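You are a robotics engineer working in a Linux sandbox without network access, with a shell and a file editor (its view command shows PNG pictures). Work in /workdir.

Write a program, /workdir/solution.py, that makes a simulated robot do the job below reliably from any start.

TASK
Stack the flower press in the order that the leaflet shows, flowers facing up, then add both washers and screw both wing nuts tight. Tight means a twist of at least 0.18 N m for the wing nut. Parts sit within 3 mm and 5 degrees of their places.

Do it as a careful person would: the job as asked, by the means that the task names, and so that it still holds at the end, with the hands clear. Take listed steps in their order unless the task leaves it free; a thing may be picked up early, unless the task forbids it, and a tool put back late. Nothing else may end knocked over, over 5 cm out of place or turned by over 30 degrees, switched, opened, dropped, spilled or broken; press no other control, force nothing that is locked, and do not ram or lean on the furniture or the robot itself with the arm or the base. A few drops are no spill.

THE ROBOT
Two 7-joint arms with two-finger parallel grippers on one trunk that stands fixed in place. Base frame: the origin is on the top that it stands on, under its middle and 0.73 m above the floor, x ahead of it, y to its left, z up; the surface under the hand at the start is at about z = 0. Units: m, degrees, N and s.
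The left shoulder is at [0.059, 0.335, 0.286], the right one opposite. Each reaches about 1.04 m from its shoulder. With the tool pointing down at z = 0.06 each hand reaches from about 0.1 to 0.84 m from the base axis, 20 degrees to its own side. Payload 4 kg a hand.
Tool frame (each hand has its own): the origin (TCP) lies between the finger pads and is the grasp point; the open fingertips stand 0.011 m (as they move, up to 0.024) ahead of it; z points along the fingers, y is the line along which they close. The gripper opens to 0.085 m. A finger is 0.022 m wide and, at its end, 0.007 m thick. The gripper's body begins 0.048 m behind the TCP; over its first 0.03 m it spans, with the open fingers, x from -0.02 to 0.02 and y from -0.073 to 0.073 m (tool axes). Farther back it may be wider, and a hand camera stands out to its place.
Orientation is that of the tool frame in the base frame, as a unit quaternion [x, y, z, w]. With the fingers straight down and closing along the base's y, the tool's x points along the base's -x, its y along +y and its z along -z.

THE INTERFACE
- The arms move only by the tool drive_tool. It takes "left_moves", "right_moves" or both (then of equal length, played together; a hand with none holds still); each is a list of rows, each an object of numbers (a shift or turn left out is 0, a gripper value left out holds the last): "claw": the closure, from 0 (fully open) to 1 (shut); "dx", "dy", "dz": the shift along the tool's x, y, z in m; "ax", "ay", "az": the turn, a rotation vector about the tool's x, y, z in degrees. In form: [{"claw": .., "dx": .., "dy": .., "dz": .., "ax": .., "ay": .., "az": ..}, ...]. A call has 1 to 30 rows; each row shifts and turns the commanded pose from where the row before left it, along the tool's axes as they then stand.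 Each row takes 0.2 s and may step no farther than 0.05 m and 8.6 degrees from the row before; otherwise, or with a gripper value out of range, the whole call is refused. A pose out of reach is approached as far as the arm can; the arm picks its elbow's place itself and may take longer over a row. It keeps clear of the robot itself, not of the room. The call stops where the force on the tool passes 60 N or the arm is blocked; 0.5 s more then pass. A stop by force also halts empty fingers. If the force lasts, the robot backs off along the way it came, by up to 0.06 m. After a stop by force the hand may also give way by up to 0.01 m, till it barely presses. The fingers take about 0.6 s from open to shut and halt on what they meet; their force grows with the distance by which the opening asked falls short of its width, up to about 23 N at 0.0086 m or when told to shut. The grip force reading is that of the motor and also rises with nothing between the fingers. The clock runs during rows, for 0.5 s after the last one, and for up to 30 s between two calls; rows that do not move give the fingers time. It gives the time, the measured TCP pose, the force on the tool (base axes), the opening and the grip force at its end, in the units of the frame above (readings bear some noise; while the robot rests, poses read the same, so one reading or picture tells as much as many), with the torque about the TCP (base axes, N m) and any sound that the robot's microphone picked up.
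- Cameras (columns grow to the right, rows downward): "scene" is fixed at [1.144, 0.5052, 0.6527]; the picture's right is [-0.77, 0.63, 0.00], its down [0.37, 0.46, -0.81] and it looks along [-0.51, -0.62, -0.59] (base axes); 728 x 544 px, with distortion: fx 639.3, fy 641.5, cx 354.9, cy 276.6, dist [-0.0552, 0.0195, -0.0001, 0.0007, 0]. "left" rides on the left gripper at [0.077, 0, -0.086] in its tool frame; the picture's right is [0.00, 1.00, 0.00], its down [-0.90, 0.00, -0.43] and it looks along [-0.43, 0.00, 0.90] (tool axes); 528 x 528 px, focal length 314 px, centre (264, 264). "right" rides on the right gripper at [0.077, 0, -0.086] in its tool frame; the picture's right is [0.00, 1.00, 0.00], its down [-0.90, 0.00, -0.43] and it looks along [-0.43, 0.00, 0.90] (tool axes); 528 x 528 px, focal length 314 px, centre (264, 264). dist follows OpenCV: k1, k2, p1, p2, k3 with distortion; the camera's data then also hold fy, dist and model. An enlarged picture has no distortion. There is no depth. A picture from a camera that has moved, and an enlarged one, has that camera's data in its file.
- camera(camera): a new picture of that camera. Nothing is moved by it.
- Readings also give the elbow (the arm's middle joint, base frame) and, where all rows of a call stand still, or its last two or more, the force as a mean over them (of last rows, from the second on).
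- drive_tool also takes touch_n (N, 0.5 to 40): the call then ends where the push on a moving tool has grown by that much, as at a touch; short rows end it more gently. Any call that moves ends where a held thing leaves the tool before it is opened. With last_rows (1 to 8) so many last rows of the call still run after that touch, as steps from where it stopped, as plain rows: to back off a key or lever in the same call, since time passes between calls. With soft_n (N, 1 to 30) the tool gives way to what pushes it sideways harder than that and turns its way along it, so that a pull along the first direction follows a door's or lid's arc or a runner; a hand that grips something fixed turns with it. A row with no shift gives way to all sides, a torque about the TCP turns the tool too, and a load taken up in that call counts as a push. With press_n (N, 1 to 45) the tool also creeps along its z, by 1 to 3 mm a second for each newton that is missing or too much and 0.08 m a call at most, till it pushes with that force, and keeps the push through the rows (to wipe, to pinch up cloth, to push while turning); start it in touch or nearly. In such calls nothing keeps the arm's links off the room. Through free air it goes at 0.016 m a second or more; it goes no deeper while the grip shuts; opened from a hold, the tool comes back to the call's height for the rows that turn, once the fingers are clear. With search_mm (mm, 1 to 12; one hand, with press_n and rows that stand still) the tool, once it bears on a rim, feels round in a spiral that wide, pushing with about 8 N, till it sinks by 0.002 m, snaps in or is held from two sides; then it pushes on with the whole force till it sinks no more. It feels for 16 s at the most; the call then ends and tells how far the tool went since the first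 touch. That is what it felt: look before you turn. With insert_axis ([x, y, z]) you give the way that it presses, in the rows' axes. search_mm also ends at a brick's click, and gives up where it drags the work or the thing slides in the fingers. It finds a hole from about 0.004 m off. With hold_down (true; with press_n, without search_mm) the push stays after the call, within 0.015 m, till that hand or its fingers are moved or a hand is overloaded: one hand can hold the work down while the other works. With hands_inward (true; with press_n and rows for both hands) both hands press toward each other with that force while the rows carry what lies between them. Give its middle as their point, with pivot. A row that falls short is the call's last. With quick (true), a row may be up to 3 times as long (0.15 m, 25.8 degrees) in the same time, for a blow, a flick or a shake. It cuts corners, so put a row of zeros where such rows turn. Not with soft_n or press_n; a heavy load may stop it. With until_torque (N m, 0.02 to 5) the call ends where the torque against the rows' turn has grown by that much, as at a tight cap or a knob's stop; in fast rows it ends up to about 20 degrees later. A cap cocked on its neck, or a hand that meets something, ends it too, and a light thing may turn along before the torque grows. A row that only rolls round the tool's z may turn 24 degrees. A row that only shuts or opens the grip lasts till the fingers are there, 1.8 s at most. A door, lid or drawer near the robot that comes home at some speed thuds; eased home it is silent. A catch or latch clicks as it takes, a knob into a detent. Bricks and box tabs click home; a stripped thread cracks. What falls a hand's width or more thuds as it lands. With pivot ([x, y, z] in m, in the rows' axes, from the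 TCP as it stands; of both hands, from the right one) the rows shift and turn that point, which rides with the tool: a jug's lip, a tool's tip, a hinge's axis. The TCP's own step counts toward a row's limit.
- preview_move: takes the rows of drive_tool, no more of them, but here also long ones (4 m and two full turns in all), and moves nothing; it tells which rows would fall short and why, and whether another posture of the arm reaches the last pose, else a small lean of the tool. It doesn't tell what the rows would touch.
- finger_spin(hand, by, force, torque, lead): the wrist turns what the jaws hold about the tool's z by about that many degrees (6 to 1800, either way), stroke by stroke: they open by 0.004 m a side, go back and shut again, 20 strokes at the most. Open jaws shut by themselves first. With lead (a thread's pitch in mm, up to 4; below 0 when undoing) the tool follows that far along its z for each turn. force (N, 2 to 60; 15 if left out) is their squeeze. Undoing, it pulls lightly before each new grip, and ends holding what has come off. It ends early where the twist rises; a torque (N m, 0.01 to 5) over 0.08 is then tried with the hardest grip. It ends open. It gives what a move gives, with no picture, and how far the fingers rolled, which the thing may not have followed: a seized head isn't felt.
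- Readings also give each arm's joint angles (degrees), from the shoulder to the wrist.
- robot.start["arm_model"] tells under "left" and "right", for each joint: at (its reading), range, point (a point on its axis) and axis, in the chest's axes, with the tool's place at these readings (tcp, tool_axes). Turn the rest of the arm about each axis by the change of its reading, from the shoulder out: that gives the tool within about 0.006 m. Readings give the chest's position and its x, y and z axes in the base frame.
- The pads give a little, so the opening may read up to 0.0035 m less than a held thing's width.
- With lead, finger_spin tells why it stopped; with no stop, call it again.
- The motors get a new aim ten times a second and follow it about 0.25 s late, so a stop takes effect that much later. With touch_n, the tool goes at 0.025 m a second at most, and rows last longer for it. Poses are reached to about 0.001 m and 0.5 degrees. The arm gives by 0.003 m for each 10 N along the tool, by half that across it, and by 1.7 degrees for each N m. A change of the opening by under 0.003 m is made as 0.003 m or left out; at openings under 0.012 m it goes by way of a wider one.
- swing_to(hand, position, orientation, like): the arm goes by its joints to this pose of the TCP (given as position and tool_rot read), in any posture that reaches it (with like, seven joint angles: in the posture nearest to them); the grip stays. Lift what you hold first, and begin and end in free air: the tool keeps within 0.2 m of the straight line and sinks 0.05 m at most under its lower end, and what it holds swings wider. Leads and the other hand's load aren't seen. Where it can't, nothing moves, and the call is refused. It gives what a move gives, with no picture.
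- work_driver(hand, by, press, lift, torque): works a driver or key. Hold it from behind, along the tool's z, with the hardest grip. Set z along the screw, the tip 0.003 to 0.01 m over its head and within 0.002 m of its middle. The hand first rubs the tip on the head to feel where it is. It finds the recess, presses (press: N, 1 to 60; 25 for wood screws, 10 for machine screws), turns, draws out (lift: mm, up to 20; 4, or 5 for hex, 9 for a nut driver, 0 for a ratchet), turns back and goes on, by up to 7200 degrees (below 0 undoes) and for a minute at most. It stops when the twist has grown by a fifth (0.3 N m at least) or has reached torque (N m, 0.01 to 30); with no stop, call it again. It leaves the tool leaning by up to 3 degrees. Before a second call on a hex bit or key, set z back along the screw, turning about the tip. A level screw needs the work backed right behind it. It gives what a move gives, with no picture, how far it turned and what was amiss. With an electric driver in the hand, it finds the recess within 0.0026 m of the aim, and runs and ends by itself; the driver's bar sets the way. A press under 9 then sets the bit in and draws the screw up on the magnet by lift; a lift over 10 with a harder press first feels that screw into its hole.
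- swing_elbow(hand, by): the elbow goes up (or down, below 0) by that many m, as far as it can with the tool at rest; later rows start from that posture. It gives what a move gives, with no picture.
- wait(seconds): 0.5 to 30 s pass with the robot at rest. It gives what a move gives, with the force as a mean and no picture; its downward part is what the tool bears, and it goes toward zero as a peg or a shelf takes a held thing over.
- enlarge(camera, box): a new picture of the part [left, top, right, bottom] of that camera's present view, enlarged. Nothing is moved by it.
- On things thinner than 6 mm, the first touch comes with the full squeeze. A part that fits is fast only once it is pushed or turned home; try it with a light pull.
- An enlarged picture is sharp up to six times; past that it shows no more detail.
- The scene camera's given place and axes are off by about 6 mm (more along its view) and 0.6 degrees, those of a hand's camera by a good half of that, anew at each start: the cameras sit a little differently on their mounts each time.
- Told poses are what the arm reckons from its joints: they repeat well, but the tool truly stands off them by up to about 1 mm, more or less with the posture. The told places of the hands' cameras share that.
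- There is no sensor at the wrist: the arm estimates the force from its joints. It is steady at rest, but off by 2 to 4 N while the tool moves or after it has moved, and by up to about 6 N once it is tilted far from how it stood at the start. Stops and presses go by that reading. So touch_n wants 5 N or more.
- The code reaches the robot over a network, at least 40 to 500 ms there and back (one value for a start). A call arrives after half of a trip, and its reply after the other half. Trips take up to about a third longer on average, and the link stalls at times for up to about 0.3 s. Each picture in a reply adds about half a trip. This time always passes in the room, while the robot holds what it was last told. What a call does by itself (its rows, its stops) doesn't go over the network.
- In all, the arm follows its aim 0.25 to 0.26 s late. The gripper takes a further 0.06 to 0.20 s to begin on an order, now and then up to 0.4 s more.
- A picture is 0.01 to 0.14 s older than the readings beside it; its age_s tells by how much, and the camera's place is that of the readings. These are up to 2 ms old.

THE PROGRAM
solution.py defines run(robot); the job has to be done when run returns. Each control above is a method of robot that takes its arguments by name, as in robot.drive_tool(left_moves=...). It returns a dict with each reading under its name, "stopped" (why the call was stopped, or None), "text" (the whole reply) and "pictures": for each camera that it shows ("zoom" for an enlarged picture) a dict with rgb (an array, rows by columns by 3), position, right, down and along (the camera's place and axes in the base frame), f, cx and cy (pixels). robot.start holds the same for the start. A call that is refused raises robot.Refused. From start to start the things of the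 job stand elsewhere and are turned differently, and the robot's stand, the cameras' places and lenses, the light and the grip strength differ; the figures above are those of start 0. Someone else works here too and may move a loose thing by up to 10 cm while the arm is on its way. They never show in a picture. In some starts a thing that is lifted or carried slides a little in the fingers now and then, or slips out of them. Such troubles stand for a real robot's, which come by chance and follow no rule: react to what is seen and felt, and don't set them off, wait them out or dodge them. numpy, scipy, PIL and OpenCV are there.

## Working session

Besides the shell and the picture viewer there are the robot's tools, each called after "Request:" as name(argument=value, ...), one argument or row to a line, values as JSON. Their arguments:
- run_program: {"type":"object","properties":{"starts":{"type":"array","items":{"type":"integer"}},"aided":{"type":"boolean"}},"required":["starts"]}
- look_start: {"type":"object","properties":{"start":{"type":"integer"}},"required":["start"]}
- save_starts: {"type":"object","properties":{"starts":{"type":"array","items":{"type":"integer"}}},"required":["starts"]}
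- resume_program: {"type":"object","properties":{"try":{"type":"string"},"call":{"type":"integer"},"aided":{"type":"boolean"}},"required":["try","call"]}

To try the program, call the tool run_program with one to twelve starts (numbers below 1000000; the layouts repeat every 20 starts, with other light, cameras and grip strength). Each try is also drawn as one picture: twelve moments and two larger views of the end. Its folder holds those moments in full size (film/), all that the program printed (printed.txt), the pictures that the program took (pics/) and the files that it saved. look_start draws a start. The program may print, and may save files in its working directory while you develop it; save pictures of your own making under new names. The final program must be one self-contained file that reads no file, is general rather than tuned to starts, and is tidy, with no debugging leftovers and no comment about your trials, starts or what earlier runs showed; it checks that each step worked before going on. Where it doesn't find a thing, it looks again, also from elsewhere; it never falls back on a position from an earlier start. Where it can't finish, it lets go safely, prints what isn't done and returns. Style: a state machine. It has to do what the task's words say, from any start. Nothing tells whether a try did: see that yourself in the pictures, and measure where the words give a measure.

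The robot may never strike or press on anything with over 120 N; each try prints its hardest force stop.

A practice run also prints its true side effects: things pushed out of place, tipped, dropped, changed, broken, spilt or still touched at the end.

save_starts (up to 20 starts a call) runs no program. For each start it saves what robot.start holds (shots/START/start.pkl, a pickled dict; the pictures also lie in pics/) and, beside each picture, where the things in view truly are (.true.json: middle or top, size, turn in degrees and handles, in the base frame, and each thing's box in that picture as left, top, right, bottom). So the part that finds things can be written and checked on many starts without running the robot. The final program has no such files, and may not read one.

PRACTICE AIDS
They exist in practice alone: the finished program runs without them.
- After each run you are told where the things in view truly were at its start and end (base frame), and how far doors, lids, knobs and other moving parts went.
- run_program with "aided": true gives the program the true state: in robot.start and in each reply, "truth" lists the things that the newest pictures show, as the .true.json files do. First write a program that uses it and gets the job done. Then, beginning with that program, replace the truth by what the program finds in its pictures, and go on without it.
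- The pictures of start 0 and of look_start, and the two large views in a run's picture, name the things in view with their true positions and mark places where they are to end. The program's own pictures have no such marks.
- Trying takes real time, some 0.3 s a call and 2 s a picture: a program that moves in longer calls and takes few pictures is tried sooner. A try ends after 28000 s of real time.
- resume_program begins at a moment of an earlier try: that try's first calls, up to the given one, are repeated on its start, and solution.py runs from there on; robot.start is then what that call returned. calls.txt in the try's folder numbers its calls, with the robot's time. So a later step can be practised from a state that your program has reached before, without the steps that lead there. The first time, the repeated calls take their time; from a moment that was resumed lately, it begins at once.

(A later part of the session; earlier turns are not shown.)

```bash
cd /workdir; sed -n 800,1137p dev/p5_job.py
```

```text
        arm.release(NUT_OPENING, CARRY_Z)
        return self.take_nut

    def shift_nut(self):
        self.pick_up(self.loose[0], 0.002, 2 * WING_RADIUS + 0.003)
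        return self.put_down

    def lift_nut(self):
        self.pick_up(self.loose[0], *HUB_WIDTHS)
        return self.start_nut

    def start_nut(self):
        """Set the nut on the bolt and turn it half a turn about its own axis under a light push."""
        arm, load, self.turned = self.arm, self.arm.load, 0.0
        plans = list(self.stroke_plans(arm, range(0, 360, 10)))
        for plan in plans:
            plan.poses[0] = bolt_poses(self.bolt, load.frame[:3, 3], plan.poses[0][3], 0.0)[0] + (0, 0, 0.006, 0, 0)
        azimuth = self.go(self.choose(plans)).poses[0][3]
        if not self.sight_bolt(arm.look_closely(self.bolt, 0.014)):
            raise Setback("the bolt is not in sight")
        zoom = arm.look_closely(nut_middle(arm.frame @ load.frame), 0.02)
        self.update_load(zoom, *find_held_nut(zoom, load.frame))
        if abs(lean_to_level(load.frame)) > 5 or abs(load.frame[0, 3]) > 0.006:
            return self.put_down
        foot = load.frame[:3, 3]
        aim = arm.close_in(pose_with(foot, self.bolt + 0.002 * UP, azimuth), (0.008, 0.004, 0.0))
        arm.move(moved(aim, -0.01 * UP), touch_n=5)
        place = at_height(apply(tool_frame(aim), foot), apply(arm.frame, foot)[2])
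        note('nut on the bolt', (place - self.bolt) * 1000)
        if place[2] > BOLT_TOP_Z - 0.001:
            raise Setback("the nut did not go onto the bolt")
        arm.play(arm.rows_to(*[pose_with(foot, place - 0.004 * UP, azimuth - turn) for turn in range(0, 181, 30)]))
        rep(arm, 'started')
        arm.load = None
        self.leave_nut(raised(aim, NUT_VIEW_Z))
        return self.screw_nut

    def leave_nut(self, start):
        """Take the push off the nut, open, and turn back to where the stroke began."""
        arm = self.arm
        turned = (start[3] - pose_of(arm.aim)[3] + 45) % 360 - 45
        rows = arm.rows_relax() + arm.rows_open(NUT_OPENING)
        arm.play(rows + arm.rows_to(raised(pose_of(arm.aim), start[2])) + arm.rows_roll(-turned))

    def grip_hub(self, pose):
        self.arm.play(self.arm.rows_to(pose) + self.arm.rows_open(0.0))
        if not HUB_WIDTHS[0] < self.arm.opening < HUB_WIDTHS[1]:
            raise Setback("the fingers missed the nut's hub")

    def sight_nut_on_bolt(self):
        """The frame of the nut on the bolt now worked on, or None if it is not seen from three sides."""
        arm, tried, nut = self.arm, [], None
        while nut is None and len(tried) < 3:
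            if tried:
                poses = [np.array([*at_height(self.bolt, NUT_VIEW_Z), azimuth, 0.0])
                         for azimuth in range(0, 360, 15) if np.abs(wrap(np.array(tried) - azimuth)).min() > 40]
                self.go(self.choose([Plan(arm, [pose], NUT_OPENING) for pose in poses]))
            tried.append(arm.pose[3])
            nut = find_nut_on_bolt(arm.look_closely(self.bolt, 0.03), self.bolt, self.seat)
        if nut is not None:
            note('nut on bolt', (nut[:3, 3] - at_height(self.bolt, self.seat)) * 1000, bearing(nut[:3, 0]), tilt_of(nut))
            self.room.press = translated(self.room.press, at_height(nut[:3, 3] - self.bolt, 0.0))
            self.room.post_radius, self.room.post_top = WING_RADIUS, self.seat + NUT_HEIGHT
            self.nut_heights[self.end] = nut[2, 3] - self.seat
        return nut

    def nut_on_bolt(self):
        nut = self.sight_nut_on_bolt()
        if nut is None:
            raise Setback("the nut is not in sight")
        return nut

    def wings_to_press(self, nut):
        return bearing(nut[:3, 0]) - bearing(self.room.press[:3, 0])

    def plan_stroke(self, nut):
        """Go over the nut with the fingers either side of its wings; gives the poses of the stroke from there."""
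        wings = bearing(nut[:3, 0])
        plans = self.stroke_plans(self.arm, (wings, wings + 180), (180.0, 135.0, 90.0, 45.0))
        return self.go(self.choose(plans)).poses[1:]

    def screw_nut(self):
        """Look at the nut: one that is as it was when tight is done, one that stands high is run down by a few strokes.

        The hand pushes down as it turns, so that the nut catches the thread and the press stays put.
        """
        arm, nut = self.arm, self.sight_nut_on_bolt()
        if nut is None:
            if self.nut_heights.get(self.end, np.inf) < CAUGHT_HEIGHT:
                self.press_in_doubt = True
                raise Setback("the nut is not in sight")
            self.nut_heights.pop(self.end, None)
            self.setbacks += 1
            return self.search if self.sight_bolt(arm.look_closely(self.bolt, 0.014)) else self.locate_press
        note('eased', self.wings_to_press(nut), self.tight_at)
        if self.end in self.tight_at:
            eased = wrap(self.wings_to_press(nut) - self.tight_at[self.end], 180)
            return self.step_done() if -10 < eased < EASED_BY else self.hold_press
        height = self.nut_heights[self.end]
        free_turn = min(360 * (height - LOW_HEIGHT) / THREAD_PITCH, FREE_TURN - self.turned)
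        free_strokes = 4 if height > CAUGHT_HEIGHT else min(int(free_turn / 180), 4)
        if free_strokes < 1:
            return self.check_press
        poses = self.plan_stroke(nut)
        sweep = poses[0][3] - poses[-1][3]
        for _ in range(free_strokes if sweep > 179 else 1):
            self.grip_hub(poses[0])
            self.turned += sweep
            arm.play(arm.rows_advance(0.008 if height > CAUGHT_HEIGHT else 0.004) + arm.rows_roll(sweep))
            note('stroke', stroke_text(arm))
            self.leave_nut(poses[0])
        arm.move(raised(poses[0], NUT_VIEW_Z))
        return self.screw_nut

    def holding_plans(self):
        """Ways for a slanted hand to press on the far half of the lid that leave the other room for strokes."""
        room = self.room
        places = apply(room.on_press(room.stack_top), HOLDING_SPOTS * self.end)
        far_nut = at_height(bolt_top(room.press, -self.end), room.post_top)
        for holder, turner in itertools.permutations(self.arms):
            turns = np.array([plan.poses[1] for plan in self.stroke_plans(turner, range(0, 360, 15), [0.0])])
            if not len(turns):
                continue
            ease, bodies = turner.ease(turns, NUT_OPENING), turner.body(turns, NUT_OPENING)
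            poses = np.array([pinch(place, room.stack_top, 0.0, azimuth, lean)
                              for place, azimuth, lean in itertools.product(places, range(0, 360, 15), HOLDING_LEANS)])
            for pose in poses[holder.ease(poses, 0.0) > -0.3]:
                finger = apply(tool_frame(pose), np.outer(np.linspace(-0.02, 0.024, 12), UP)) - far_nut
                to_far_nut = np.maximum(np.hypot(*finger.T[:2]) - WING_RADIUS, finger[:, 2]).min()
                free = np.minimum(ease, elbow_room(bodies, holder.body(pose[None], 0.0)))
                widest = np.min([np.roll(free, k) for k in range(16)], axis=0).max()
                if to_far_nut > 0.015:
                    cost = 1.0 - min(widest, 1.0) + 2.0 * max(0.4 - widest, 0.0) + 3.0 * (widest < 0)
                    cost += 1.5 * self.holds_tried.count((holder, pose[3]))
                    yield Plan(holder, [raised(pose, CARRY_Z + 0.015), pose], 0.0, cost)

    def resight_press(self):
        if not self.sight_press(self.look_over(self.room.press[:3, 3])):
            self.press_in_doubt = True
            raise Setback("the press is not in sight")

    def check_press(self):
        """See where the strokes have left the press, which may have swung round the bolt."""
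        bolt = self.bolt
        self.resight_press()
        if gap(bolt, self.bolt) > HOLE_X:
            self.room.press = self.room.on_press(BOARD_Z, 180.0)
        return self.straighten_press if self.press_is_astray() and self.setbacks < 2 else self.hold_press

    def hold_press(self):
        """The press would turn along with a seated nut, so one hand holds it down while the other works."""
        pose = self.go(self.choose(self.holding_plans())).poses[1]
        holder = self.arm
        self.holds_tried.append((holder, pose[3]))
        holder.move(moved(pose, 0.008 * UP))
        self.room.holder, tare = holder, np.array(holder.read("ft_force"))
        self.go_over_nut()
        self.plan_stroke(self.nut_on_bolt())
        if not holder.move(moved(pose, -0.008 * UP), touch_n=6):
            holder.bear_down(HOLDING_FORCE, tare)
        rep(holder, 'holding')
        if abs(holder.pose[2] - pose[2]) > 0.005 or holder.read("ft_force")[2] - tare[2] < HOLDING_FORCE - 8:
            raise Setback("the fingers did not come down on the lid")
        return self.tighten_nut

    def check_hold(self):
        holder = self.room.holder
        if self.arm.reading[f"{holder.side}_ft_force"][2] < holder.read("ft_force")[2] - HOLDING_FORCE / 2:
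            raise Setback("the press is no longer held")

    def let_go_of_press(self):
        if self.room.holder is not None:
            self.arm.park()
            self.arm, self.room.holder = self.room.holder, None
            self.arm.release(0.0, CARRY_Z + 0.015)

    def tighten_nut(self):
        """Give the nut one stroke in steps, which get small once its hub slips between the fingers.

        A tight nut stands still and its wings prise the fingers apart. That takes 0.4 N m or more,
        well over the 0.18 N m asked for, and it also limits the twist.
        """
        arm, holder, (step, small_step) = self.arm, self.room.holder, TIGHTENING_STEPS
        poses, tight = self.plan_stroke(self.nut_on_bolt()), False
        self.grip_hub(poses[0])
        width, tare, sweep = arm.opening, arm.read("torque")[2], poses[0][3] - poses[-1][3]
        while sweep > 1 and not tight:
            arm.play(arm.rows_roll(min(step, sweep)))
            sweep -= step
            note(stroke_text(arm), 'holder', np.array(arm.reading[f"{self.room.holder.side}_position"]) * 1000, arm.reading[f"{self.room.holder.side}_ft_force"])
            self.check_hold()
            if abs(arm.opening - width) > 0.0002:
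                step = small_step
            tight = arm.opening > TIGHT_OPENING or arm.read("torque")[2] - tare > TIGHT_TWIST
        if not tight:
            self.leave_nut(raised(poses[0], NUT_VIEW_Z))
            return self.tighten_nut
        arm.play(arm.rows_roll(-small_step))
        arm.play(arm.rows_relax() + arm.rows_open(NUT_OPENING))
        holder.play(holder.rows_relax() + holder.rows_to(moved(holder.pose, 0.008 * UP)))
        arm.rise(NUT_VIEW_Z)
        return self.check_nut

    def check_nut(self):
        """Note how the tight nut stands. Work on one nut can ease the other, so both come up again."""
        nut = self.nut_on_bolt()
        if nut[2, 3] > self.seat + 0.0015:
            raise Setback("the nut is not down on its washer")
        self.let_go_of_press()
        self.resight_press()
        self.tight_at[self.end] = self.wings_to_press(nut)
        if self.done < MOST_STEPS:
            self.steps[self.done + 1:] = [("nut", -self.end), ("nut", self.end)]
        then = self.step_done()
        return self.straighten_press if len(self.tight_at) == 2 and self.press_is_astray(FINAL_DRIFT) else then

    # -- states: setting things right

    def ground_goals(self, nut):
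        """Places with room all round for a nut, as (frame, cost)."""
        spots = at_height(nut.centre, BOARD_Z) + box_corners(*2 * [np.arange(-0.16, 0.17, 0.01)], [0.0])
        room = np.minimum(self.ground_around(nut)(spots), board_margin(self.room.board, spots) - 0.01)
        room = np.minimum(room, self.room.to_press(spots) - 0.02)
        seen = np.all([nut.view.sees(spots + 0.025 * heading(angle)) for angle in (0, 90, 180, 270)], axis=0)
        from_press = np.linalg.norm(spots - self.room.press[:3, 3], axis=1)
        costs = 60 * np.maximum(0.042 - room, 0) + 2 * from_press + 1.0 * ~seen
        lifted = translated(nut.frame, -at_height(nut.centre, self.room.floor_under(nut.centre)))
        return [(level_frame(spots[k], turn) @ lifted, costs[k])
                for k in np.argsort(costs)[:60:3] for turn in range(0, 360, 45)]

    def put_down(self):
        """Lay down what the hand holds: a plate on free rails, a nut on bare board, a washer where it was."""
        arm, load = self.arm, self.arm.load
        kind, opening = load.part.kind, arm.opening_to_let_go
        goals = self.ground_goals(load.part) if kind == "nut" else self.rail_goals(kind) if kind in KIT else []
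        plans = []
        for goal, cost in [*goals, (load.part.frame, 8.0)]:
            pose = pose_for(load.frame, goal)
            plans.append(Plan(arm, [raised(pose, max(pose[2] + 0.02, CARRY_Z)), pose], opening, cost, Part(kind, goal)))
        plan = self.go(self.choose(plans))
        arm.move(moved(plan.poses[1], 0.012 * UP))
        arm.move(moved(plan.poses[1], -0.003 * UP), touch_n=5)
        rep(arm, 'put down')
        arm.release(opening, CARRY_Z)
        self.loose.append(plan.part)
        return self.next_step

    def press_is_astray(self, allowed=WORKING_DRIFT):
        """Whether the press has shifted or turned by more than is allowed since the lid went on."""
        if self.press_home is None:
            return False
        drift = invert(self.press_home) @ self.room.press
        return np.linalg.norm(drift[:3, 3]) > allowed[0] or abs(bearing(drift[:3, 0])) > allowed[1]

    def straighten_press(self):
        """Take the lid by its long edges and slide the press back to where it stood."""
        room, lid = self.room, Part("lid", self.room.on_press(self.room.stack_top))
        home = self.press_home @ invert(room.press) @ lid.frame
        plans = []
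        for arm, side, lean in itertools.product(self.arms, (0, 180), LEANS):
            grip = plate_grip(lid, BOARD_Z, lid.yaw + side, lean, overhang=-0.005)
            goal = pose_for(invert(tool_frame(grip)) @ lid.frame, home)
            plans.append(Plan(arm, [over(grip), grip, goal, over(goal)], PLATE_OPENING, abs(lean) / 60))
        _, grip, goal, above = self.go(self.choose(plans)).poses
        arm = self.arm
        arm.move(moved(grip, 0.022 * UP))
        if not arm.move(grip, touch_n=6):
            raise Setback("the fingers met something beside the lid")
        arm.play(arm.rows_open(0.0))
        rep(arm, 'on the lid')
        if abs(arm.opening - PLATE_SIZE[1]) > 0.004:
            raise Setback("the fingers missed the lid")
        arm.move(goal, stride=0.005, touch_n=20)
        rep(arm, 'straightened')
        arm.release(PLATE_OPENING, above[2])
        room.press = self.press_home
        self.resight_press()
        if self.press_is_astray():
            raise Setback("the press is not back in its place")
        return self.next_step

    def revisit_press(self):
        """Go to where the present step's place on the press can be checked."""
        if self.wanted == "nut":
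            self.go_over_nut()
            return self.screw_nut
        if self.wanted == "washer":
            poses = [bolt_poses(self.bolt, 0.02 * UP, azimuth, lean)[0]
                     for azimuth in range(0, 360, 30) for lean in LEANS]
        else:
            middle, along = at_height(self.room.press[:3, 3], BOLT_TOP_Z), bearing(self.room.press[:3, 0])
            poses = [pose_with((0.02, 0.0, 0.085), middle, along + turn, lean)
                     for turn in range(0, 360, 45) for lean in LEANS]
        self.go(self.choose([Plan(arm, [pose], FULL_OPENING, abs(pose[4]) / 60)
                             for arm in self.arms if arm.mount is not None for pose in poses]))
        return self.check_washer if self.wanted == "washer" else self.check_stack

    def recover(self):
        """After a setback: try again with what the hand holds or lay it down; with an empty hand, look afresh."""
        arm = self.arm
        if arm.load is not None:
            arm.rise()
            kind = arm.load.part.kind
            by_the_wings = kind == "nut" and arm.opening > HUB_WIDTHS[1]
            if kind != self.wanted or arm.mount is None or self.setbacks % 3 == 0 or by_the_wings:
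                self.press_in_doubt = True
                return self.put_down
            return {"washer": self.thread_washer, "nut": self.start_nut}.get(kind, self.thread_plate)
        self.mishap = arm.pose[:3]
        arm.release(arm.opening_to_let_go, CARRY_Z)
        self.press_in_doubt |= self.room.holder is not None
        self.let_go_of_press()
        if self.to_calibrate or self.press_in_doubt or self.done == len(self.steps):
            return self.next_step
        return self.revisit_press

    def finish(self):
        """Leave the hands empty and clear, and say what is not done."""
        tidying = [self.put_down] if self.arm.load else []
        tidying += [lambda: self.arm.release(self.arm.opening_to_let_go, CARRY_Z), self.let_go_of_press]
        tidying += [arm.park for arm in self.arms]
        for tidy in tidying:
            try:
                tidy()
            except (Setback, self.robot.Refused) as setback:
                print(f"Setback: {setback}.")
        if not self.steps:
            print("Not done: the leaflet could not be read, so nothing is assembled.")
        elif self.done < len(self.steps):
            print("Not done:", ", ".join(f"tighten nut {1 + (end < 0)}" if kind == "nut" else f"add {kind}"
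                                         for kind, end in dict.fromkeys(self.steps[self.done:])))
        else:
            print("The press is stacked and both wing nuts are tight.")


def run(robot):
    job = Job(robot)
    job.run(job.next_step)
```

```bash
cd /workdir; cat dev/p4_arm.py
```

```text
# ---------------------------------------------------------------- the arms
#
# A pose is (x, y, z, azimuth, lean). The fingers always close along a level line. The
# azimuth is the side on which the hand's camera stands; a positive lean tips the fingers
# toward that side, which brings the camera on top.

CARRY_Z = 0.116
HIGH_Z = 0.37
FULL_OPENING = 0.085
ROW_SHIFT, ROW_TURN, ROW_ROLL = 0.047, 8.3, 22.5
ARM_REACH = 0.716
JOINT_MARGIN = np.array([10, 10, 10, 6, 10, 6, 14])
ELBOW_SWIVEL = np.radians(15.0)
LINK_RADIUS = 0.062
ARM_STIFFNESS = np.array([5000.0, 5000.0, 2200.0])


def hand_spheres(opening):
    """Spheres (x, y, z, radius) in the tool frame: two for the fingertips, then hand, camera and wrist."""
    pairs = [(0, opening / 2 + 0.003, 0.010, 0.012), (0, 0.012 + 0.39 * opening, -0.035, 0.020),
             (0, 0.041 + 0.13 * opening, -0.065, 0.022), (0.06, 0.028, -0.14, 0.030)]
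    single = [(0, 0, -0.105, 0.043), (0, 0, -0.15, 0.045), (0, 0, -0.2, 0.045), (0, 0, -0.25, 0.046),
              (0, 0, -0.31, 0.052), (-0.035, 0, -0.092, 0.024), (0.08, 0, -0.095, 0.024)]
    return np.array([(x, side * y, z, r) for x, y, z, r in pairs for side in (1, -1)] + single)


def tool_axes(azimuth, lean):
    side, a = heading(np.asarray(azimuth, float)), np.radians(np.asarray(lean, float))[..., None]
    x, z = side * np.cos(a) + UP * np.sin(a), side * np.sin(a) - UP * np.cos(a)
    return np.stack([x, np.cross(z, x), z], axis=-1)


def tool_frame(pose):
    return rigid(tool_axes(pose[3], pose[4]), pose[:3])


def pose_of(frame):
    azimuth = bearing(np.cross(UP, frame[:3, 1]))
    return np.array([*frame[:3, 3], azimuth, np.degrees(np.arctan2(frame[:3, 2] @ heading(azimuth), -frame[2, 2]))])


def pose_with(point_in_tool, place, azimuth, lean=0.0):
    """The pose that brings a point of the tool frame to a place."""
    return np.array([*(place - tool_axes(azimuth, lean) @ point_in_tool), azimuth, lean])


def moved(pose, shift):
    return pose + np.array([*shift, 0.0, 0.0])


def raised(pose, z):
    return moved(pose, UP * (z - pose[2]))


def between(waypoints, stride=ROW_SHIFT):
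    """Poses at even steps along straight lines through the waypoints."""
    poses = [waypoints[0]]
    for a, b in zip(waypoints, waypoints[1:]):
        count = np.ceil(max(np.linalg.norm((b - a)[:3]) / stride, np.linalg.norm((b - a)[3:]) / ROW_TURN, 1))
        poses += list(np.linspace(a, b, int(count) + 1)[1:])
    return np.array(poses)


def elbow_room(bodies, other):
    """How well bodies of one arm stay off a body of the other, on the scale of Arm.ease."""
    distances = np.linalg.norm(bodies[0][:, :, None] - other[0][0], axis=-1) - bodies[1][:, None] - other[1]
    return (distances.min((1, 2)) - 0.012) / 0.03


@dataclass
class Load:
    """A part in a hand: the part as it lay, and its frame in the tool frame."""
    part: Part
    frame: np.ndarray


class Room:
    """What the arms have to keep clear of. The holder is the arm that holds the press down, if one does."""

    def __init__(self):
        self.board = self.leaflet = self.press = self.holder = None
        self.stack_top = BOARD_Z + THICKNESS["base"]
        self.post_radius, self.post_top = BOLT_RADIUS, BOLT_TOP_Z

    def on_press(self, z, turn=0.0):
        """A level frame over the middle of the press."""
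        return self.press @ level_frame(UP * (z - BOARD_Z), turn)

    def press_bodies(self):
        """Corners of the stack and of the two bolts with what sits on them."""
        stack = box_corners(*np.outer(PLATE_SIZE, (0.5, -0.5)), (BOARD_Z, self.stack_top))
        post = np.vstack([ring(self.post_radius, 12, z)[0] for z in (self.stack_top, self.post_top)])
        return [apply(self.on_press(0.0), body) for body in (stack, post + (HOLE_X, 0, 0), post - (HOLE_X, 0, 0))]

    def floor_under(self, point):
        """Height of the stack, the board or the table, whichever is next below a point."""
        if self.press is not None and point[2] > self.stack_top and self.to_press(at_height(point, BOARD_Z)) == 0:
            return self.stack_top
        return BOARD_Z if board_margin(self.board, point) > 0 else 0.001

    def to_press(self, points):
        x, y, z = np.moveaxis(np.abs(apply(invert(self.on_press(0.0)), points)), -1, 0)
        stack = np.maximum([x - PLATE_SIZE[0] / 2, y - PLATE_SIZE[1] / 2, z - self.stack_top], 0.0)
        post = np.maximum([np.hypot(x - HOLE_X, y) - self.post_radius, z - self.post_top], 0.0)
        return np.minimum(np.linalg.norm(stack, axis=0), np.linalg.norm(post, axis=0))

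    def to_leaflet(self, points):
        if self.leaflet is None:
            return np.ones(points.shape[:-1])
        x, y, z = np.moveaxis(apply(invert(self.leaflet), points), -1, 0)
        face, top = z * np.cos(LEAFLET_SLOPE) - y * np.sin(LEAFLET_SLOPE), LEAFLET_SIZE[1] * np.sin(LEAFLET_SLOPE)
        return np.max([face, z - top, np.abs(x) - LEAFLET_SIZE[0] / 2, y - 0.2], axis=0)

    def to_work(self, points):
        """Distance to the board with its parts, the press, and whatever lies beyond the board's ends."""
        floor = np.full(points.shape[:-1], RAIL_Z + 0.004)
        if self.board is not None:
            along = np.abs(apply(invert(self.board), points)[..., 0])
            floor += np.clip(2 * (along - BOARD_SIZE[0] / 2), 0.0, 0.1)
        above = points[..., 2] - floor
        return above if self.press is None else np.minimum(above, self.to_press(points))


class Arm:
    """One arm with its gripper and camera."""

    def __init__(self, robot, side, room):
        self.robot, self.side, self.room = robot, side, room
        self.reading = robot.start
        self.outward = 1.0 if side == "left" else -1.0
        model, chest = robot.start["arm_model"][side], np.array(robot.start["chest position"])
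        self.shoulder, elbow, wrist = np.array(model["point"])[[1, 3, 5]] + chest
        tcp, axes = model["tcp"] + chest, np.array(model["tool_axes"]).T
        self.lengths = np.linalg.norm([elbow - self.shoulder, wrist - elbow, tcp - wrist], axis=1)
        self.limits = np.array(model["range"], float)
        self.aim = self.frame
        self.lens = View(robot.start["pictures"][side])
        self.camera_in_tool = invert(rigid(axes, self.frame[:3, 3])) @ self.lens.told
        self.mount = self.load = None
        self.gains = 1.0
        self.parked = False

    # -- readings

    def read(self, name):
        return self.reading[f"{self.side}_{name}"]

    @property
    def frame(self):
        return rigid(Rotation.from_quat(self.read("tool_rot")).as_matrix(), self.read("position"))

    @property
    def pose(self):
        return pose_of(self.frame)

    @property
    def opening(self):
        return self.read("gripper_width")

    @property
    def opening_to_let_go(self):
        return min(self.opening + 0.014, FULL_OPENING)

    # -- reach

    def _joint_angles(self, elbow, wrist, axes):
        """The turn about each joint's axis, from the axis before it to the one after it."""
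        upper, fore, hand = unit(elbow - self.shoulder), unit(wrist - elbow), axes[..., 2]
        up = np.broadcast_to(UP, upper.shape)
        chain = np.stack([np.broadcast_to(heading(0.0), upper.shape), up, unit(np.cross(up, upper)), upper,
                          unit(np.cross(upper, fore)), fore, unit(np.cross(fore, hand)), hand, axes[..., 0]], axis=-2)
        before, axis, after = chain[..., :-2, :], chain[..., 1:-1, :], chain[..., 2:, :]
        turns = np.degrees(np.arctan2((np.cross(before, after) * axis).sum(-1), (before * after).sum(-1)))
        out = self.outward
        return wrap(turns * [-out, 1, out, 1, out, 1, out] + [90 * out, 0, 0, 0, 0, 0, -90 * out])

    def posture(self, poses):
        """Joint angles, elbow and wrist for poses, with the elbow up and swung a little outward."""
        axes = tool_axes(poses[..., 3], poses[..., 4])
        wrist = poses[..., :3] - self.lengths[2] * axes[..., 2]
        span = np.linalg.norm(wrist - self.shoulder, axis=-1, keepdims=True)
        line = (wrist - self.shoulder) / span
        ahead = (self.lengths[0] ** 2 - self.lengths[1] ** 2 + span ** 2) / (2 * span)
        top = unit(UP - line[..., 2:] * line)
        sideways = top * np.cos(ELBOW_SWIVEL) + self.outward * np.cross(top, line) * np.sin(ELBOW_SWIVEL)
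        elbow = self.shoulder + ahead * line + np.sqrt(np.maximum(self.lengths[0] ** 2 - ahead ** 2, 1e-6)) * sideways
        return self._joint_angles(elbow, wrist, axes), elbow, wrist

    def body(self, poses, opening, elbow=None):
        """Spheres around the hand and the links for each pose: their centres and their radii."""
        _, planned_elbow, wrist = self.posture(poses)
        elbow = planned_elbow if elbow is None else np.broadcast_to(elbow, wrist.shape)
        spheres = hand_spheres(opening)
        hand = poses[:, None, :3] + np.einsum("nij,kj->nki", tool_axes(poses[:, 3], poses[:, 4]), spheres[:, :3])
        links = np.stack([a + t * (b - a) for a, b in ((self.shoulder, elbow), (elbow, wrist))
                          for t in np.linspace(0.25, 1, 6)], axis=1)
        radii = np.concatenate([spheres[:, 3], np.full(links.shape[1], LINK_RADIUS)])
        return np.concatenate([hand, links], axis=1), radii

    def ease(self, poses, opening=FULL_OPENING):
        """How comfortably the arm takes each pose: below 0 it cannot, from 1 on it has room to spare."""
        poses = np.atleast_2d(poses)
        joints, elbow, wrist = self.posture(poses)
        forward = (unit(elbow - self.shoulder) * unit((wrist - self.shoulder) * (1, 1, 0))).sum(-1)
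        slack = np.minimum(joints - self.limits[:, 0], self.limits[:, 1] - joints) - JOINT_MARGIN
        centres, radii = self.body(poses, opening)
        margins = [slack.min(-1) / 20, (np.abs(joints[:, 5]) - 18) / 20, (forward - 0.05) / 0.2,
                   (ARM_REACH - np.linalg.norm(wrist - self.shoulder, axis=-1)) / 0.03,
                   ((self.room.to_work(centres) - radii)[:, 2:].min(-1) - 0.002) / 0.012,
                   ((self.room.to_leaflet(centres) - radii).min(-1) - 0.004) / 0.025]
        holder = self.room.holder
        if holder not in (None, self):
            margins.append(elbow_room((centres, radii), holder.body(holder.pose[None], 0.0, holder.read("elbow"))))
        return np.min(margins, axis=0)

    def is_twisted(self):
        """Whether the arm has drifted far from the posture that the plans assume."""
        joints = self.read("joint angles")
        elbow = self.posture(self.pose)[1]
        return joints[1] < 0 or np.abs(joints[:5]).max() > 150 or np.linalg.norm(elbow - self.read("elbow")) > 0.2

    def _ways(self, start, end):
        """Lists of waypoints worth trying between two poses; they keep a comfortable distance from the shoulder."""
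        def via(z, share_of_way, share_of_turn):
            outward = at_height(start + share_of_way * (end - start), 0.0) - at_height(self.shoulder, 0.0)
            place = self.shoulder + unit(outward) * np.clip(np.linalg.norm(outward), 0.42, 0.66 if z < HIGH_Z else 0.57)
            return np.array([*place[:2], z, start[3] + share_of_turn * (end - start)[3], 0.0])

        yield []
        for z in (0.2, HIGH_Z):
            above_start, above_end = ([raised(pose, max(z, pose[2]))] for pose in (start, end))
            vias = [[via(z, *shares)] for shares in itertools.product((0.5, 0.2, 0.8, 0, 1), (0.5, 0, 1))]
            arcs = [[via(z, share, np.clip(share + lead, 0, 1)) for share in (0.0, 0.35, 0.65, 1.0)]
                    for lead in (0, 0.5, -0.5)]
            for way in vias + arcs + [arc[1:3] for arc in arcs]:
                yield from (way, way + above_end, above_start + way)

    def route(self, start, goal):
        """Waypoints from one raised pose to another that keep within the joints' ranges and well clear of things."""
        least = min(0.0, *self.ease([start, goal])) - 0.15
        turn = wrap(goal[3] - start[3])
        best, best_cost = None, np.inf
        for azimuth in start[3] + np.array([turn, turn - np.copysign(360, turn)]):
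            end = np.array([*goal[:3], azimuth, goal[4]])
            for way in self._ways(start, end):
                poses = between([start, *way, end])
                if len(poses) >= best_cost:
                    continue
                ease = self.ease(poses)
                sweep = (self.room.to_leaflet(poses[:, :3]) - 0.075) / 0.04
                from_ends = np.minimum(np.arange(len(poses)), np.arange(len(poses))[::-1])
                comfort = np.minimum(ease + 0.15 * from_ends * (from_ends < 4), 1.0)
                cost = len(poses) + 10 * (1 - comfort.min()) + 40 * np.maximum(1 - sweep, 0).max()
                if ease.min() >= least and sweep.min() >= min(0.0, sweep[0], sweep[-1]) - 0.1 and cost < best_cost:
                    best, best_cost = [*way, end], cost
        if best is None:
            raise Setback(f"no clear way for the {self.side} arm")
        return best

    # -- motion: rows_* give rows and carry the aim along, play runs them

    def rows_to(self, *waypoints, stride=ROW_SHIFT):
        start = pose_of(self.aim)
        start[3] = waypoints[0][3] + wrap(start[3] - waypoints[0][3])
        rows = []
        for pose in between([start, *waypoints], stride)[1:]:
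            step = invert(self.aim) @ tool_frame(pose)
            shift, turn = step[:3, 3].round(4), Rotation.from_matrix(step[:3, :3]).as_rotvec(degrees=True).round(1)
            rows.append(dict(zip(("dx", "dy", "dz", "ax", "ay", "az"), [*shift.tolist(), *turn.tolist()])))
            self.aim = self.aim @ nudge([*shift, *np.radians(turn)])
        return rows

    def rows_roll(self, angle):
        """A turn about the tool's own axis, clockwise as seen from the wrist."""
        count = max(int(np.ceil(abs(angle) / ROW_ROLL - 1e-6)), 1)
        self.aim = self.aim @ level_frame(0 * UP, angle)
        return count * [{"az": float(angle / count)}]

    def rows_advance(self, distance):
        self.aim = self.aim @ level_frame(distance * UP, 0.0)
        return [{"dz": float(distance)}]

    def rows_relax(self):
        """Take any push off the tool."""
        return self.rows_to(np.array([*self.pose[:3], *pose_of(self.aim)[3:]]))

    @staticmethod
    def rows_open(*openings):
        return [{"claw": float(np.clip(1 - opening / FULL_OPENING, 0, 1))} for opening in openings]

    def play(self, rows, **options):
        """Run rows; True if they all ran."""
        for first in range(0, len(rows), 30):
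            try:
                self.reading = self.robot.drive_tool(**{f"{self.side}_moves": rows[first:first + 30]}, **options)
            except self.robot.Refused as refusal:
                self.aim = self.frame
                raise Setback(f"a move was refused: {refusal}") from refusal
            stop = self.reading["stopped"] or ""
            if stop:
                rep(self, 'stop')
                self.aim = self.frame
            if self.load and (self.opening < 0.0015 or "left the tool" in stop):
                kind, self.load = self.load.part.kind, None
                raise Setback(f"the {kind} slipped out of the fingers")
            if stop:
                return False
        return True

    def move(self, pose, stride=0.04, **options):
        """Go straight to a pose nearby; True unless a touch ended the move."""
        self.parked = False
        done = self.play(self.rows_to(pose, stride=stride), **options)
        if np.linalg.norm(self.frame[:3, 3] - self.aim[:3, 3]) > 0.012:
            self.aim = self.frame
            raise Setback(f"the {self.side} arm fell short")
        return done

    def rise(self, z=CARRY_Z):
        pose = pose_of(self.aim)
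        if pose[2] < z - 0.004:
            self.move(raised(pose, z))

    def close_in(self, pose, heights=(0.010, 0.004, 0.0)):
        """Come down to a pose in steps, taking out what the joints' friction leaves over; gives the pose aimed at."""
        trim = np.zeros(5)
        for height in (*heights, 0.0, 0.0):
            goal = moved(pose, height * UP)
            self.move(goal + trim)
            miss = goal - self.pose
            miss[3] = wrap(miss[3])
            if height == 0 and np.linalg.norm(miss[:2]) < 0.00045:
                break
            trim += 0.8 * miss
        return pose_of(self.aim)

    def travel(self, goal, opening=None):
        """Go to a raised pose by a clear way; the fingers may be set to an opening meanwhile."""
        self.rise()
        self.parked = False
        start = pose_of(self.aim)
        rows = self.rows_to(start, *self.route(start, goal))[1:]
        if opening is not None:
            rows = [{**rows[0], **self.rows_open(opening)[0]}, *rows[1:], *(3 - len(rows)) * [{}]]
        self.play(rows)
        miss = invert(tool_frame(goal)) @ self.frame
        note(posture_text(self))
        if np.linalg.norm(miss[:3, 3]) > 0.006 or Rotation.from_matrix(miss[:3, :3]).magnitude() > 0.04:
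            note('SHORT', goal, self.pose, self.reading['text'][:700])
            self.aim = self.frame
            raise Setback(f"the {self.side} arm fell short")
        self._take_out_drift()

    def _take_out_drift(self):
        """Rows are relative, so over a long way the aim drifts from the robot's: by what exceeds the joints' slack."""
        miss = invert(self.aim) @ self.frame
        parts = (miss[:3, 3], 0.0008), (Rotation.from_matrix(miss[:3, :3]).as_rotvec(), np.radians(0.35))
        drift = [unit(part) * max(np.linalg.norm(part) - slack, 0.0) for part, slack in parts]
        self.aim = self.aim @ nudge(np.concatenate(drift))

    def park(self, swing=False):
        """Wait high up at the robot's side, in the posture that the plans assume."""
        if self.parked:
            return
        spot = at_height(self.shoulder + 0.43 * heading(42 * self.outward), HIGH_Z)
        poses = np.array([(*spot, azimuth, 0.0) for azimuth in range(0, 360, 10)])
        pose = poses[np.abs(self.posture(poses)[0][:, 6] - np.clip(self.read("joint angles")[6], -80, 80)).argmin()]
        joints = self.posture(pose)[0]
        try:
            if swing:
                self.move(raised(self.pose, HIGH_Z))
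            else:
                self.travel(pose)
        except Setback:
            if self.pose[2] < HIGH_Z - 0.04:
                raise
        if np.abs(joints - self.read("joint angles")).max() > 45 or gap(self.pose, spot) > 0.02:
            quaternion = Rotation.from_matrix(tool_axes(*pose[3:])).as_quat()
            self.reading = self.robot.swing_to(hand=self.side, position=spot.tolist(), orientation=quaternion.tolist(),
                                               like=joints.tolist())
            self.aim = tool_frame(pose)
        self.parked = True

    def bear_down(self, force, tare):
        """Press straight down with about this force and give way sideways, until rows_relax ends it."""
        for _ in range(8):
            excess = self.read("ft_force") - tare - force * UP
            if np.abs(excess).max() < 3.5:
                break
            self.play(self.rows_to(moved(pose_of(self.aim), np.clip(excess / ARM_STIFFNESS, -0.008, 0.008))))
            note('bear', (self.aim - self.frame)[:3, 3] * 1000, self.read("ft_force"), self.pose)

    def feel_for_hole(self):
        """Push the load lightly straight down and feel round until it sinks; then take the push off."""
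        self.play([{}], press_n=6, search_mm=2.5, insert_axis=(-self.frame[2, :3]).tolist())
        self.aim = self.frame
        self.move(moved(self.pose, 0.002 * UP))

    # -- the fingers

    def grasp(self, part, least, most):
        """Shut the fingers on a part and check its width."""
        self.play(self.rows_open(0.0))
        rep(self, 'grasp')
        if not least < self.opening < most:
            raise Setback(f"the fingers missed the {part.kind}")
        self.load = Load(part, invert(self.frame) @ part.frame)

    def lift(self):
        """Raise the load gently and straight up, higher if it hangs aslant."""
        pose, part = pose_of(self.aim), self.load.part
        dip = max(part.centre[2] - part.corners()[:, 2].min() - 0.015, 0.0)
        self.play(self.rows_to(moved(pose, 0.01 * UP), stride=0.005)
                  + self.rows_to(raised(pose, max(pose[2] + 0.03, CARRY_Z + dip)), stride=0.04))

    def release(self, opening, z):
        """Take any push off, open the fingers and draw back up to a height."""
        self.load = None
        rows = self.rows_relax() if self.pose[2] > self.aim[2, 3] + 0.002 else []
        self.play(rows + self.rows_open(opening))
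        self.rise(z)

    # -- the camera

    def _view(self, picture):
        """The view that a picture gives past the gripper."""
        view = View(picture, self.mount, self.gains)
        view.tool = view.told @ invert(self.camera_in_tool)
        inner, tip = self.opening / 2, fingertip_reach(self.opening)
        bodies = [box_corners((-0.022, 0.022), (-0.05, 0.05), (-0.07, -0.046))]
        finger = box_corners((-0.013, 0.013), (inner - 0.0015, inner + 0.012), (-0.02, tip + 0.002))
        linkage = np.vstack([box_corners((-0.02, 0.02), (inner - 0.002, inner + 0.028), [tip - 0.03]),
                             box_corners((-0.02, 0.02), (min(inner, 0.015), 0.08), [-0.06])])
        bodies += [body * (1, side, 1) for side in (1, -1) for body in (finger, linkage)]
        return view.without(*[apply(view.tool, corners) for corners in bodies])

    def look(self):
        """A new picture. Until the camera is calibrated, the board in each one tells its colour cast."""
        picture = self.robot.camera(camera=self.side)["pictures"][self.side]
        if self.mount is None and self.room.board is not None:
            self.gains = self.gains * colour_gains(self._view(picture), self.room.board)
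        return self._view(picture)

    def look_closely(self, points, margin):
        """An enlarged picture of the part of the view around these points."""
        self.lens.told = self.frame @ self.camera_in_tool
        box = box_around(self.lens, points, margin)
        return self._view(self.robot.enlarge(camera=self.side, box=box)["pictures"]["zoom"])


def box_around(view, points, margin):
    points = np.atleast_2d(points)
    pixels = view.project(points)
    low, high = pixels.min(0), pixels.max(0)
    half = (high - low) / 2 + margin * view.pixels_per_metre(points.mean(0))
    half = np.clip((half / view.size).max(), 1 / 12, 0.5) * view.size
    centre = np.clip((low + high) / 2, half, view.size - half)
    return [int(round(n)) for n in (*(centre - half), *(centre + half))]
```

```bash
cd /workdir; sed -n 230,526p dev/p3_parts.py
```

```text
    plates = []
    for peak in best_peaks(score, 0.55, 0.02 / patch.pitch, 40):
        kind, turn = name_plate(view, level_frame(patch.points[peak], yaws[peak]), board_colour)
        if kind is None:
            continue
        plate = Part(kind, level_frame(patch.points[peak], yaws[peak] + turn), float(score[peak]))
        if not any(plate.is_same(other) for other in plates):
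            plates.append(plate)
    return plates


def fit_plate(view, frame, spread, close_ups=()):
    frame, _ = fit_outline([view], PLATE_EDGE, frame, spread, (0.007, 0.004, 0.002))
    return fit_outline([view, *close_ups], PLATE_EDGE_AND_HOLES, frame, spread, (0.002, 0.001))


def find_held_plate(view, frame, spread):
    """The frame of a plate that may have slid in the fingers."""
    slides = [(0, 0, 0), (0.01, 0, 0), (-0.01, 0, 0), (0, 0, -0.005), (0.02, 0, 0), (-0.02, 0, 0)]
    turns = [(0, 0.2, 0), (0, -0.2, 0), (-frame[2, 1], 0, 0)]
    guesses = [frame @ nudge([*slide, 0, 0, 0]) for slide in slides]
    guesses += [frame @ nudge([0, 0, 0, *turn]) for turn in turns]
    return max((fit_plate(view, guess, spread) for guess in guesses), key=lambda fit: fit[1])[0]


def measure_plates(view, spot, size, levels, board):
    """The plates that lie around a spot at about these heights, each in the place that its edges give."""
    board_colour, fits, plates = board_colour_in(view, board), [], []
    for z in levels:
        for plate in find_plates(view, level_frame(at_height(spot, z), 0.0), (size, size), board_colour):
            frame, support = fit_plate(view, plate.frame, (0.01, 0.01, 0.015, 0.08, 0.1, 0.05))
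            kind, turn = name_plate(view, frame, board_colour)
            if kind is not None and support > 0.62:
                fits.append(Part(kind, frame @ level_frame(0 * UP, turn), support + plate.score))
    for plate in sorted(fits, key=lambda fit: -fit.score):
        if not any(plate.is_same(other) for other in plates):
            plates.append(plate)
    for pair in itertools.combinations(plates, 2):
        common, middle = pair[0].overlap(pair[1], 0.002)
        if common > 0:
            there = material_of(Patch(view, level_frame(middle, 0.0), (0.012, 0.012), 0.001).colour(), board_colour)
            lower, upper = sorted(pair, key=lambda p: (common > 0.1 and MATERIAL[p.kind] == there, p.centre[2]))
            lower.under = upper.kind
    return plates


# ---------------------------------------------------------------- bolts and washers

def bolt_outline(toward_eye):
    """A bolt's flat top, the far side of its chamfer and the upper end of its shank."""
    level = unit(at_height(toward_eye, 0.0))
    rim, outward = ring(BOLT_RADIUS, 90, -BOLT_CHAMFER)
    far = outward @ level < 0
    sideways = np.repeat([np.cross(UP, level), np.cross(level, UP)], 16, axis=0)
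    flanks = BOLT_RADIUS * sideways - np.outer(BOLT_CHAMFER + np.tile(np.linspace(0, 0.005, 16), 2), UP)
    parts = [ring_outline(BOLT_FLAT_RADIUS), (rim[far], outward[far], np.cross(UP, outward[far])),
             (flanks, sideways, [UP] * len(flanks))]
    return tuple(np.vstack(part) for part in zip(*parts))


def find_bolt(view, guess, radius, scales=(1.0,)):
    """The middle of a bolt's top near a guess, or None. It may look larger or smaller by the scales."""
    guess = at_height(guess, BOLT_TOP_Z)
    points, *directions = bolt_outline(view.frame[:3, 3] - guess)
    place, score = max((seek(view, (scale * points, *directions), guess, radius, 0.00012) for scale in scales),
                       key=lambda found: found[1])
    return place if score > 0.48 else None


def bolt_top(press, end):
    return at_height(apply(press, (end * HOLE_X, 0, 0)), BOLT_TOP_Z)


def press_between(tops):
    """Frame of the press, on the board, from its two bolt tops."""
    return level_frame(at_height((tops[0] + tops[1]) / 2, BOARD_Z), bearing(tops[0] - tops[1]))


def fit_mount(sightings, press):
    """Where a hand's camera really sits, from sightings (view, end, pixel) of the bolt tops.

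    Gives the correction to its told place, the frame of the press and the worst miss left.
    """
    spread = np.array(3 * [0.0035] + 3 * [np.radians(0.35)])

    def press_at(numbers):
        return press @ level_frame((numbers[6] / 1000, numbers[7] / 1000, 0.0), numbers[8])

    def misses(numbers):
        errors = []
        for view, end, pixel in sightings:
            view.mount, top = nudge(numbers[:6] * spread), bolt_top(press_at(numbers), end)
            errors += list((view.project(top) - pixel) / view.pixels_per_metre(top))
        return np.array(errors)

    numbers = least_squares(lambda n: np.concatenate([misses(n) / 0.0003, n[:6]]), np.zeros(9)).x
    return nudge(numbers[:6] * spread), press_at(numbers), np.abs(misses(numbers)).max()


WASHER_OUTLINE = ring_outline(WASHER_RADIUS, WASHER_BORE)


def find_washers(view, frame, size):
    """What looks like a washer in a region of a frame's xy plane."""
    patch, score, _ = outline_scores(view, WASHER_OUTLINE, frame, size, 0.0007)
    return [Part("washer", level_frame(patch.points[peak], 0.0), float(score[peak]))
            for peak in best_peaks(score, 0.5, 0.015 / patch.pitch, 4)]


def fit_washer(view, frame, spread):
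    return fit_outline([view], WASHER_OUTLINE, frame, (*spread, 1e-4), (0.003, 0.0015, 0.0007))


def measure_washer(views, guess, floor):
    """The frame of the loose washer near a guess, and its support, from close pictures, the newest first.

    It lies flat on a rail or on the floor, or it leans; which way it leans takes two pictures to tell.
    """
    def rated(frame, support):
        supports = [support] + [fit_washer(older, frame, (0.002, 0.002, 0.002, 0.005, 0.005))[1] for older in views[1:]]
        return np.mean(supports) - min(tilt_of(frame) / 100, 0.04 + abs(tilt_of(frame) - 30) / 1000), frame, support

    view = views[0]
    middle, _ = seek(view, WASHER_OUTLINE, guess, 0.006, 0.00015)
    flat, support = fit_washer(view, level_frame(middle, 0.0), (0.004, 0.004, 0.008, 0.03, 0.03))
    for z in (RAIL_Z, floor):
        flat = view.settle(flat, z + WASHER_THICKNESS, 0.003)
    fits = [rated(flat, support)]
    for yaw in range(0, 360, 45) if fits[0][0] < 0.8 or tilt_of(flat) > 4 else ():
        leaning = level_frame(middle, yaw) @ nudge([0, 0, 0, 0, 0.5, 0])
        fits.append(rated(*fit_washer(view, leaning, (0.004, 0.004, 0.004, 0.2, 0.15))))
    return max(fits, key=lambda fit: fit[0])[1:]


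def find_held_washer(view, in_hand):
    """The frame of a washer that may have slid or tipped between the fingers, and its support."""
    known = view.tool @ in_hand
    place, _ = seek(view, WASHER_OUTLINE, known[:3, 3], 0.006, 0.00015)
    guesses = known, rigid(known[:3, :3], place)
    fits = [fit_washer(view, guess, (0.003, 0.001, 0.003, 0.05, 0.15)) for guess in guesses]
    return max(fits, key=lambda fit: fit[1])


# ---------------------------------------------------------------- wing nuts

def brassiness(rgb):
    red, green, blue = np.moveaxis(log_colour(rgb), -1, 0)
    return np.minimum(2 * green - red - blue, red - blue)


def gleam(rgb):
    """High on brass, also where it glares white."""
    return np.maximum(brassiness(rgb), (rgb[..., :2].min(-1) - 195) / 50)


def nut_bodies():
    """Corners of the hub and the two wings. The nut's z is its axis, from the hub's foot up; x runs along the wings."""
    hub = np.vstack([ring(HUB_RADIUS, 32, z)[0] for z in (0.0, HUB_HEIGHT)])
    wings = [np.array([(side * x, y, z) for x, z in WING_OUTLINE for y in (-0.0014, 0.0014)]) for side in (1, -1)]
    return [hub, *wings]


def nut_outline(frame, eye):
    """A wing nut's silhouette in its own frame, as seen from the eye."""
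    eye = apply(invert(frame), eye)
    across = np.linalg.svd(eye[None])[2][1:].T

    def flat(points):
        return ((points - eye) @ across / ((points - eye) @ -unit(eye))[..., None] * 1000).astype(np.float32)

    bodies = nut_bodies()
    hulls = [body[cv2.convexHull(flat(body), returnPoints=False)[:, 0]] for body in bodies]
    samples = []
    for hull in hulls:
        others = [flat(other) for other in hulls if other is not hull]
        for a, b in zip(hull, np.roll(hull, -1, axis=0)):
            normal = unit(np.cross(b - a, a - eye))
            normal *= np.sign(normal @ (a - hull.mean(0)))
            count = int(np.ceil(np.linalg.norm(np.cross(b - a, unit(eye))) / 0.0012))
            for point in a + np.outer((np.arange(count) + 0.5) / count, b - a):
                outside = flat(point + 0.0003 * normal).tolist()
                if all(cv2.pointPolygonTest(other, outside, False) < 0 for other in others):
                    samples.append((point, normal, unit(b - a)))
    return tuple(np.array(samples).transpose(1, 0, 2))


def fit_nut(view, frame, spread, feature=brassiness):
    support = 0.0
    for reach in (0.003, 0.0015, 0.0008):
        frame, support = fit_outline([view], nut_outline(frame, view.frame[:3, 3]), frame, spread, [reach], feature)
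    return frame, support


def nut_middle(nut):
    return apply(nut, HUB_HEIGHT * UP)


# A loose nut stands on its hub, lies on its side, or leans on its hub and wings.
NUT_STANDING = np.eye(4)
NUT_LYING = rigid([[0, 0, 1], [1, 0, 0], [0, 1, 0]], (-HUB_HEIGHT, 0, HUB_RADIUS))
NUT_ON_WINGS = translated(nudge([0, 0, 0, 0, np.radians(29), 0]) @ NUT_LYING, 0.0013 * UP)
NUT_RESTS = (NUT_STANDING, NUT_LYING, NUT_ON_WINGS)
# Brightly lit wood can pass for faint brass, but not for clear brass.
FAINT_BRASS, CLEAR_BRASS = 0.25, 0.41


def brass_in(patch, least=FAINT_BRASS):
    return (np.clip((brassiness(patch.rgb) - least) / 0.25, 0, 1) * patch.seen).astype(np.float32)


def match_nut(view, place, rest, pitch):
    """The best (overlap, frame) of a nut that rests in a given way near a place, by brass and its glare."""
    half = int(0.04 / pitch)
    patch = Patch(view, level_frame(place, 0.0), (0.12, 0.12), pitch)
    brass, eye, matches = brass_in(patch), view.frame[:3, 3] - place, []
    glare = np.float32((patch.rgb[..., :2].min(-1) > 225) | (patch.rgb.min(-1) > 195)) * patch.seen * (1 - brass)
    for yaw in range(0, 180 if rest is NUT_STANDING else 360, 8):
        nut = level_frame(0 * UP, yaw) @ rest
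        shape = np.zeros((2 * half + 1, 2 * half + 1), np.float32)
        for body in nut_bodies():
            corners = (cast_flat(apply(nut, body), eye) / pitch + half) * 16
            cv2.fillConvexPoly(shape, cv2.convexHull(corners.astype(np.int32)), 1.0, shift=4)
        around = cv2.dilate(shape, np.ones((17, 17)))
        common, covered = (cv2.filter2D(brass, -1, kernel) for kernel in (shape, around))
        shining = np.minimum(cv2.filter2D(glare, -1, shape), 3.5 * common)
        overlap = (common + shining) / (shape.sum() + covered - common) * (np.hypot(patch.x, patch.y) < 0.02)
        best = np.unravel_index(overlap.argmax(), overlap.shape)
        matches.append((float(overlap[best]), translated(nut, patch.points[best])))
    return max(matches, key=lambda match: match[0])


def find_nuts(view, frame, size, least_brass):
    """What looks like a wing nut on a region of a frame's xy plane; the rails run along its y."""
    pitch = 0.0008
    patch = Patch(view, frame, size, pitch)
    brass = brass_in(patch, least_brass)
    strip = np.ones((int(0.055 / pitch), 1))
    rails = cv2.morphologyEx(cv2.dilate(brass_in(patch), np.ones((5, 5))), cv2.MORPH_OPEN, strip)
    blobs = best_peaks(cv2.GaussianBlur(np.maximum(brass - rails, 0), (0, 0), 0.008 / pitch), 0.018, 0.03 / pitch, 6)
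    nuts = []
    for peak in blobs:
        matches = [match_nut(view, patch.points[peak], rest, pitch) for rest in NUT_RESTS]
        overlap, nut = max(matches, key=lambda match: match[0])
        if overlap > 0.3 and all(gap(nut_middle(nut), other.centre) > 0.012 for other in nuts):
            nuts.append(Part("nut", nut, overlap))
    return nuts


def measure_nut(view, place):
    """The frame of the loose nut that rests near a place, from a close picture, and its support."""
    fits = []
    for rest in NUT_RESTS:
        overlap, nut = match_nut(view, place, rest, 0.0006)
        if rest is NUT_STANDING:
            guesses, spread = [nut], (0.003, 0.003, 0.001, 0.02, 0.02, 0.15)
        else:
            guesses = [nut @ level_frame(0 * UP, roll) for roll in (0, 18, -18)]
            spread = (0.003, 0.001, 0.003, 0.05, 0.15, 0.1)
        for guess in guesses:
            frame, support = fit_nut(view, guess, spread, gleam)
            frame = view.settle(frame, nut[2, 3], 0.004 if rest is NUT_STANDING else 0.0)
            fits.append((support + 0.5 * overlap - abs(tilt_of(frame) - tilt_of(rest)) / 100, frame, support))
    return max(fits, key=lambda fit: fit[0])[1:]


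def find_held_nut(view, in_hand):
    """The frame of a nut that may have slid or tipped between the fingers, and its support.

    Its silhouette tells little of its tilt, so the rims of the hub's top face count as well.
    """
    middle, top_face = translated(np.eye(4), HUB_HEIGHT / 2 * UP), ring_outline(HUB_RADIUS, HUB_BORE)
    slides = [(0, 0, 0), (0.003, 0, 0), (-0.003, 0, 0), (0, 0, -0.003)]
    turns = [(0, 0.25, 0), (0, -0.25, 0), (0, 0, 0.15), (0, 0, -0.15)]
    guesses = [nudge([*slide, 0, 0, 0]) for slide in slides]
    guesses += [middle @ nudge([0, 0, 0, *turn]) @ invert(middle) for turn in turns]
    fits = [fit_nut(view, view.tool @ in_hand @ guess, (0.002, 0.001, 0.002, 0.02, 0.1, 0.1)) for guess in guesses]
    return max(fits, key=lambda fit: fit[1] + 0.5 * seek(view, top_face, nut_middle(fit[0]), 0.0001, 0.00015)[1])


def find_nut_on_bolt(view, top, seat):
    """The frame of the nut that sits on a bolt, or None. The bolt's top, seen in its bore, tells how high it sits."""
    fits = []
    for z in np.linspace(seat, BOLT_TOP_Z - 0.002, 3):
        overlap, nut = match_nut(view, at_height(top, z), NUT_STANDING, 0.0006)
        for place in (nut[:3, 3], at_height(top, z)) if overlap > 0.3 else ():
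            frame, support = fit_nut(view, rigid(nut[:3, :3], place), (0.0015, 0.0015, 0.003, 0.01, 0.01, 0.15))
            fits.append((support - 10 * gap(frame[:3, 3], top), frame))
    merit, frame = max(fits, key=lambda fit: fit[0], default=(0.0, None))
    if merit < 0.5 or frame[2, 3] < seat - 0.006:
        return None
    flat, score = seek(view, ring_outline(BOLT_FLAT_RADIUS), at_height(frame[:3, 3], BOLT_TOP_Z), 0.002, 0.0001)
    sight = nut_middle(frame) - view.frame[:3, 3]
    if score > 0.55 and gap(sight, 0 * UP) > 0.02:
        frame = translated(frame, sight * ((flat - nut_middle(frame))[:2] @ sight[:2]) / (sight[:2] @ sight[:2]))
    return frame
```

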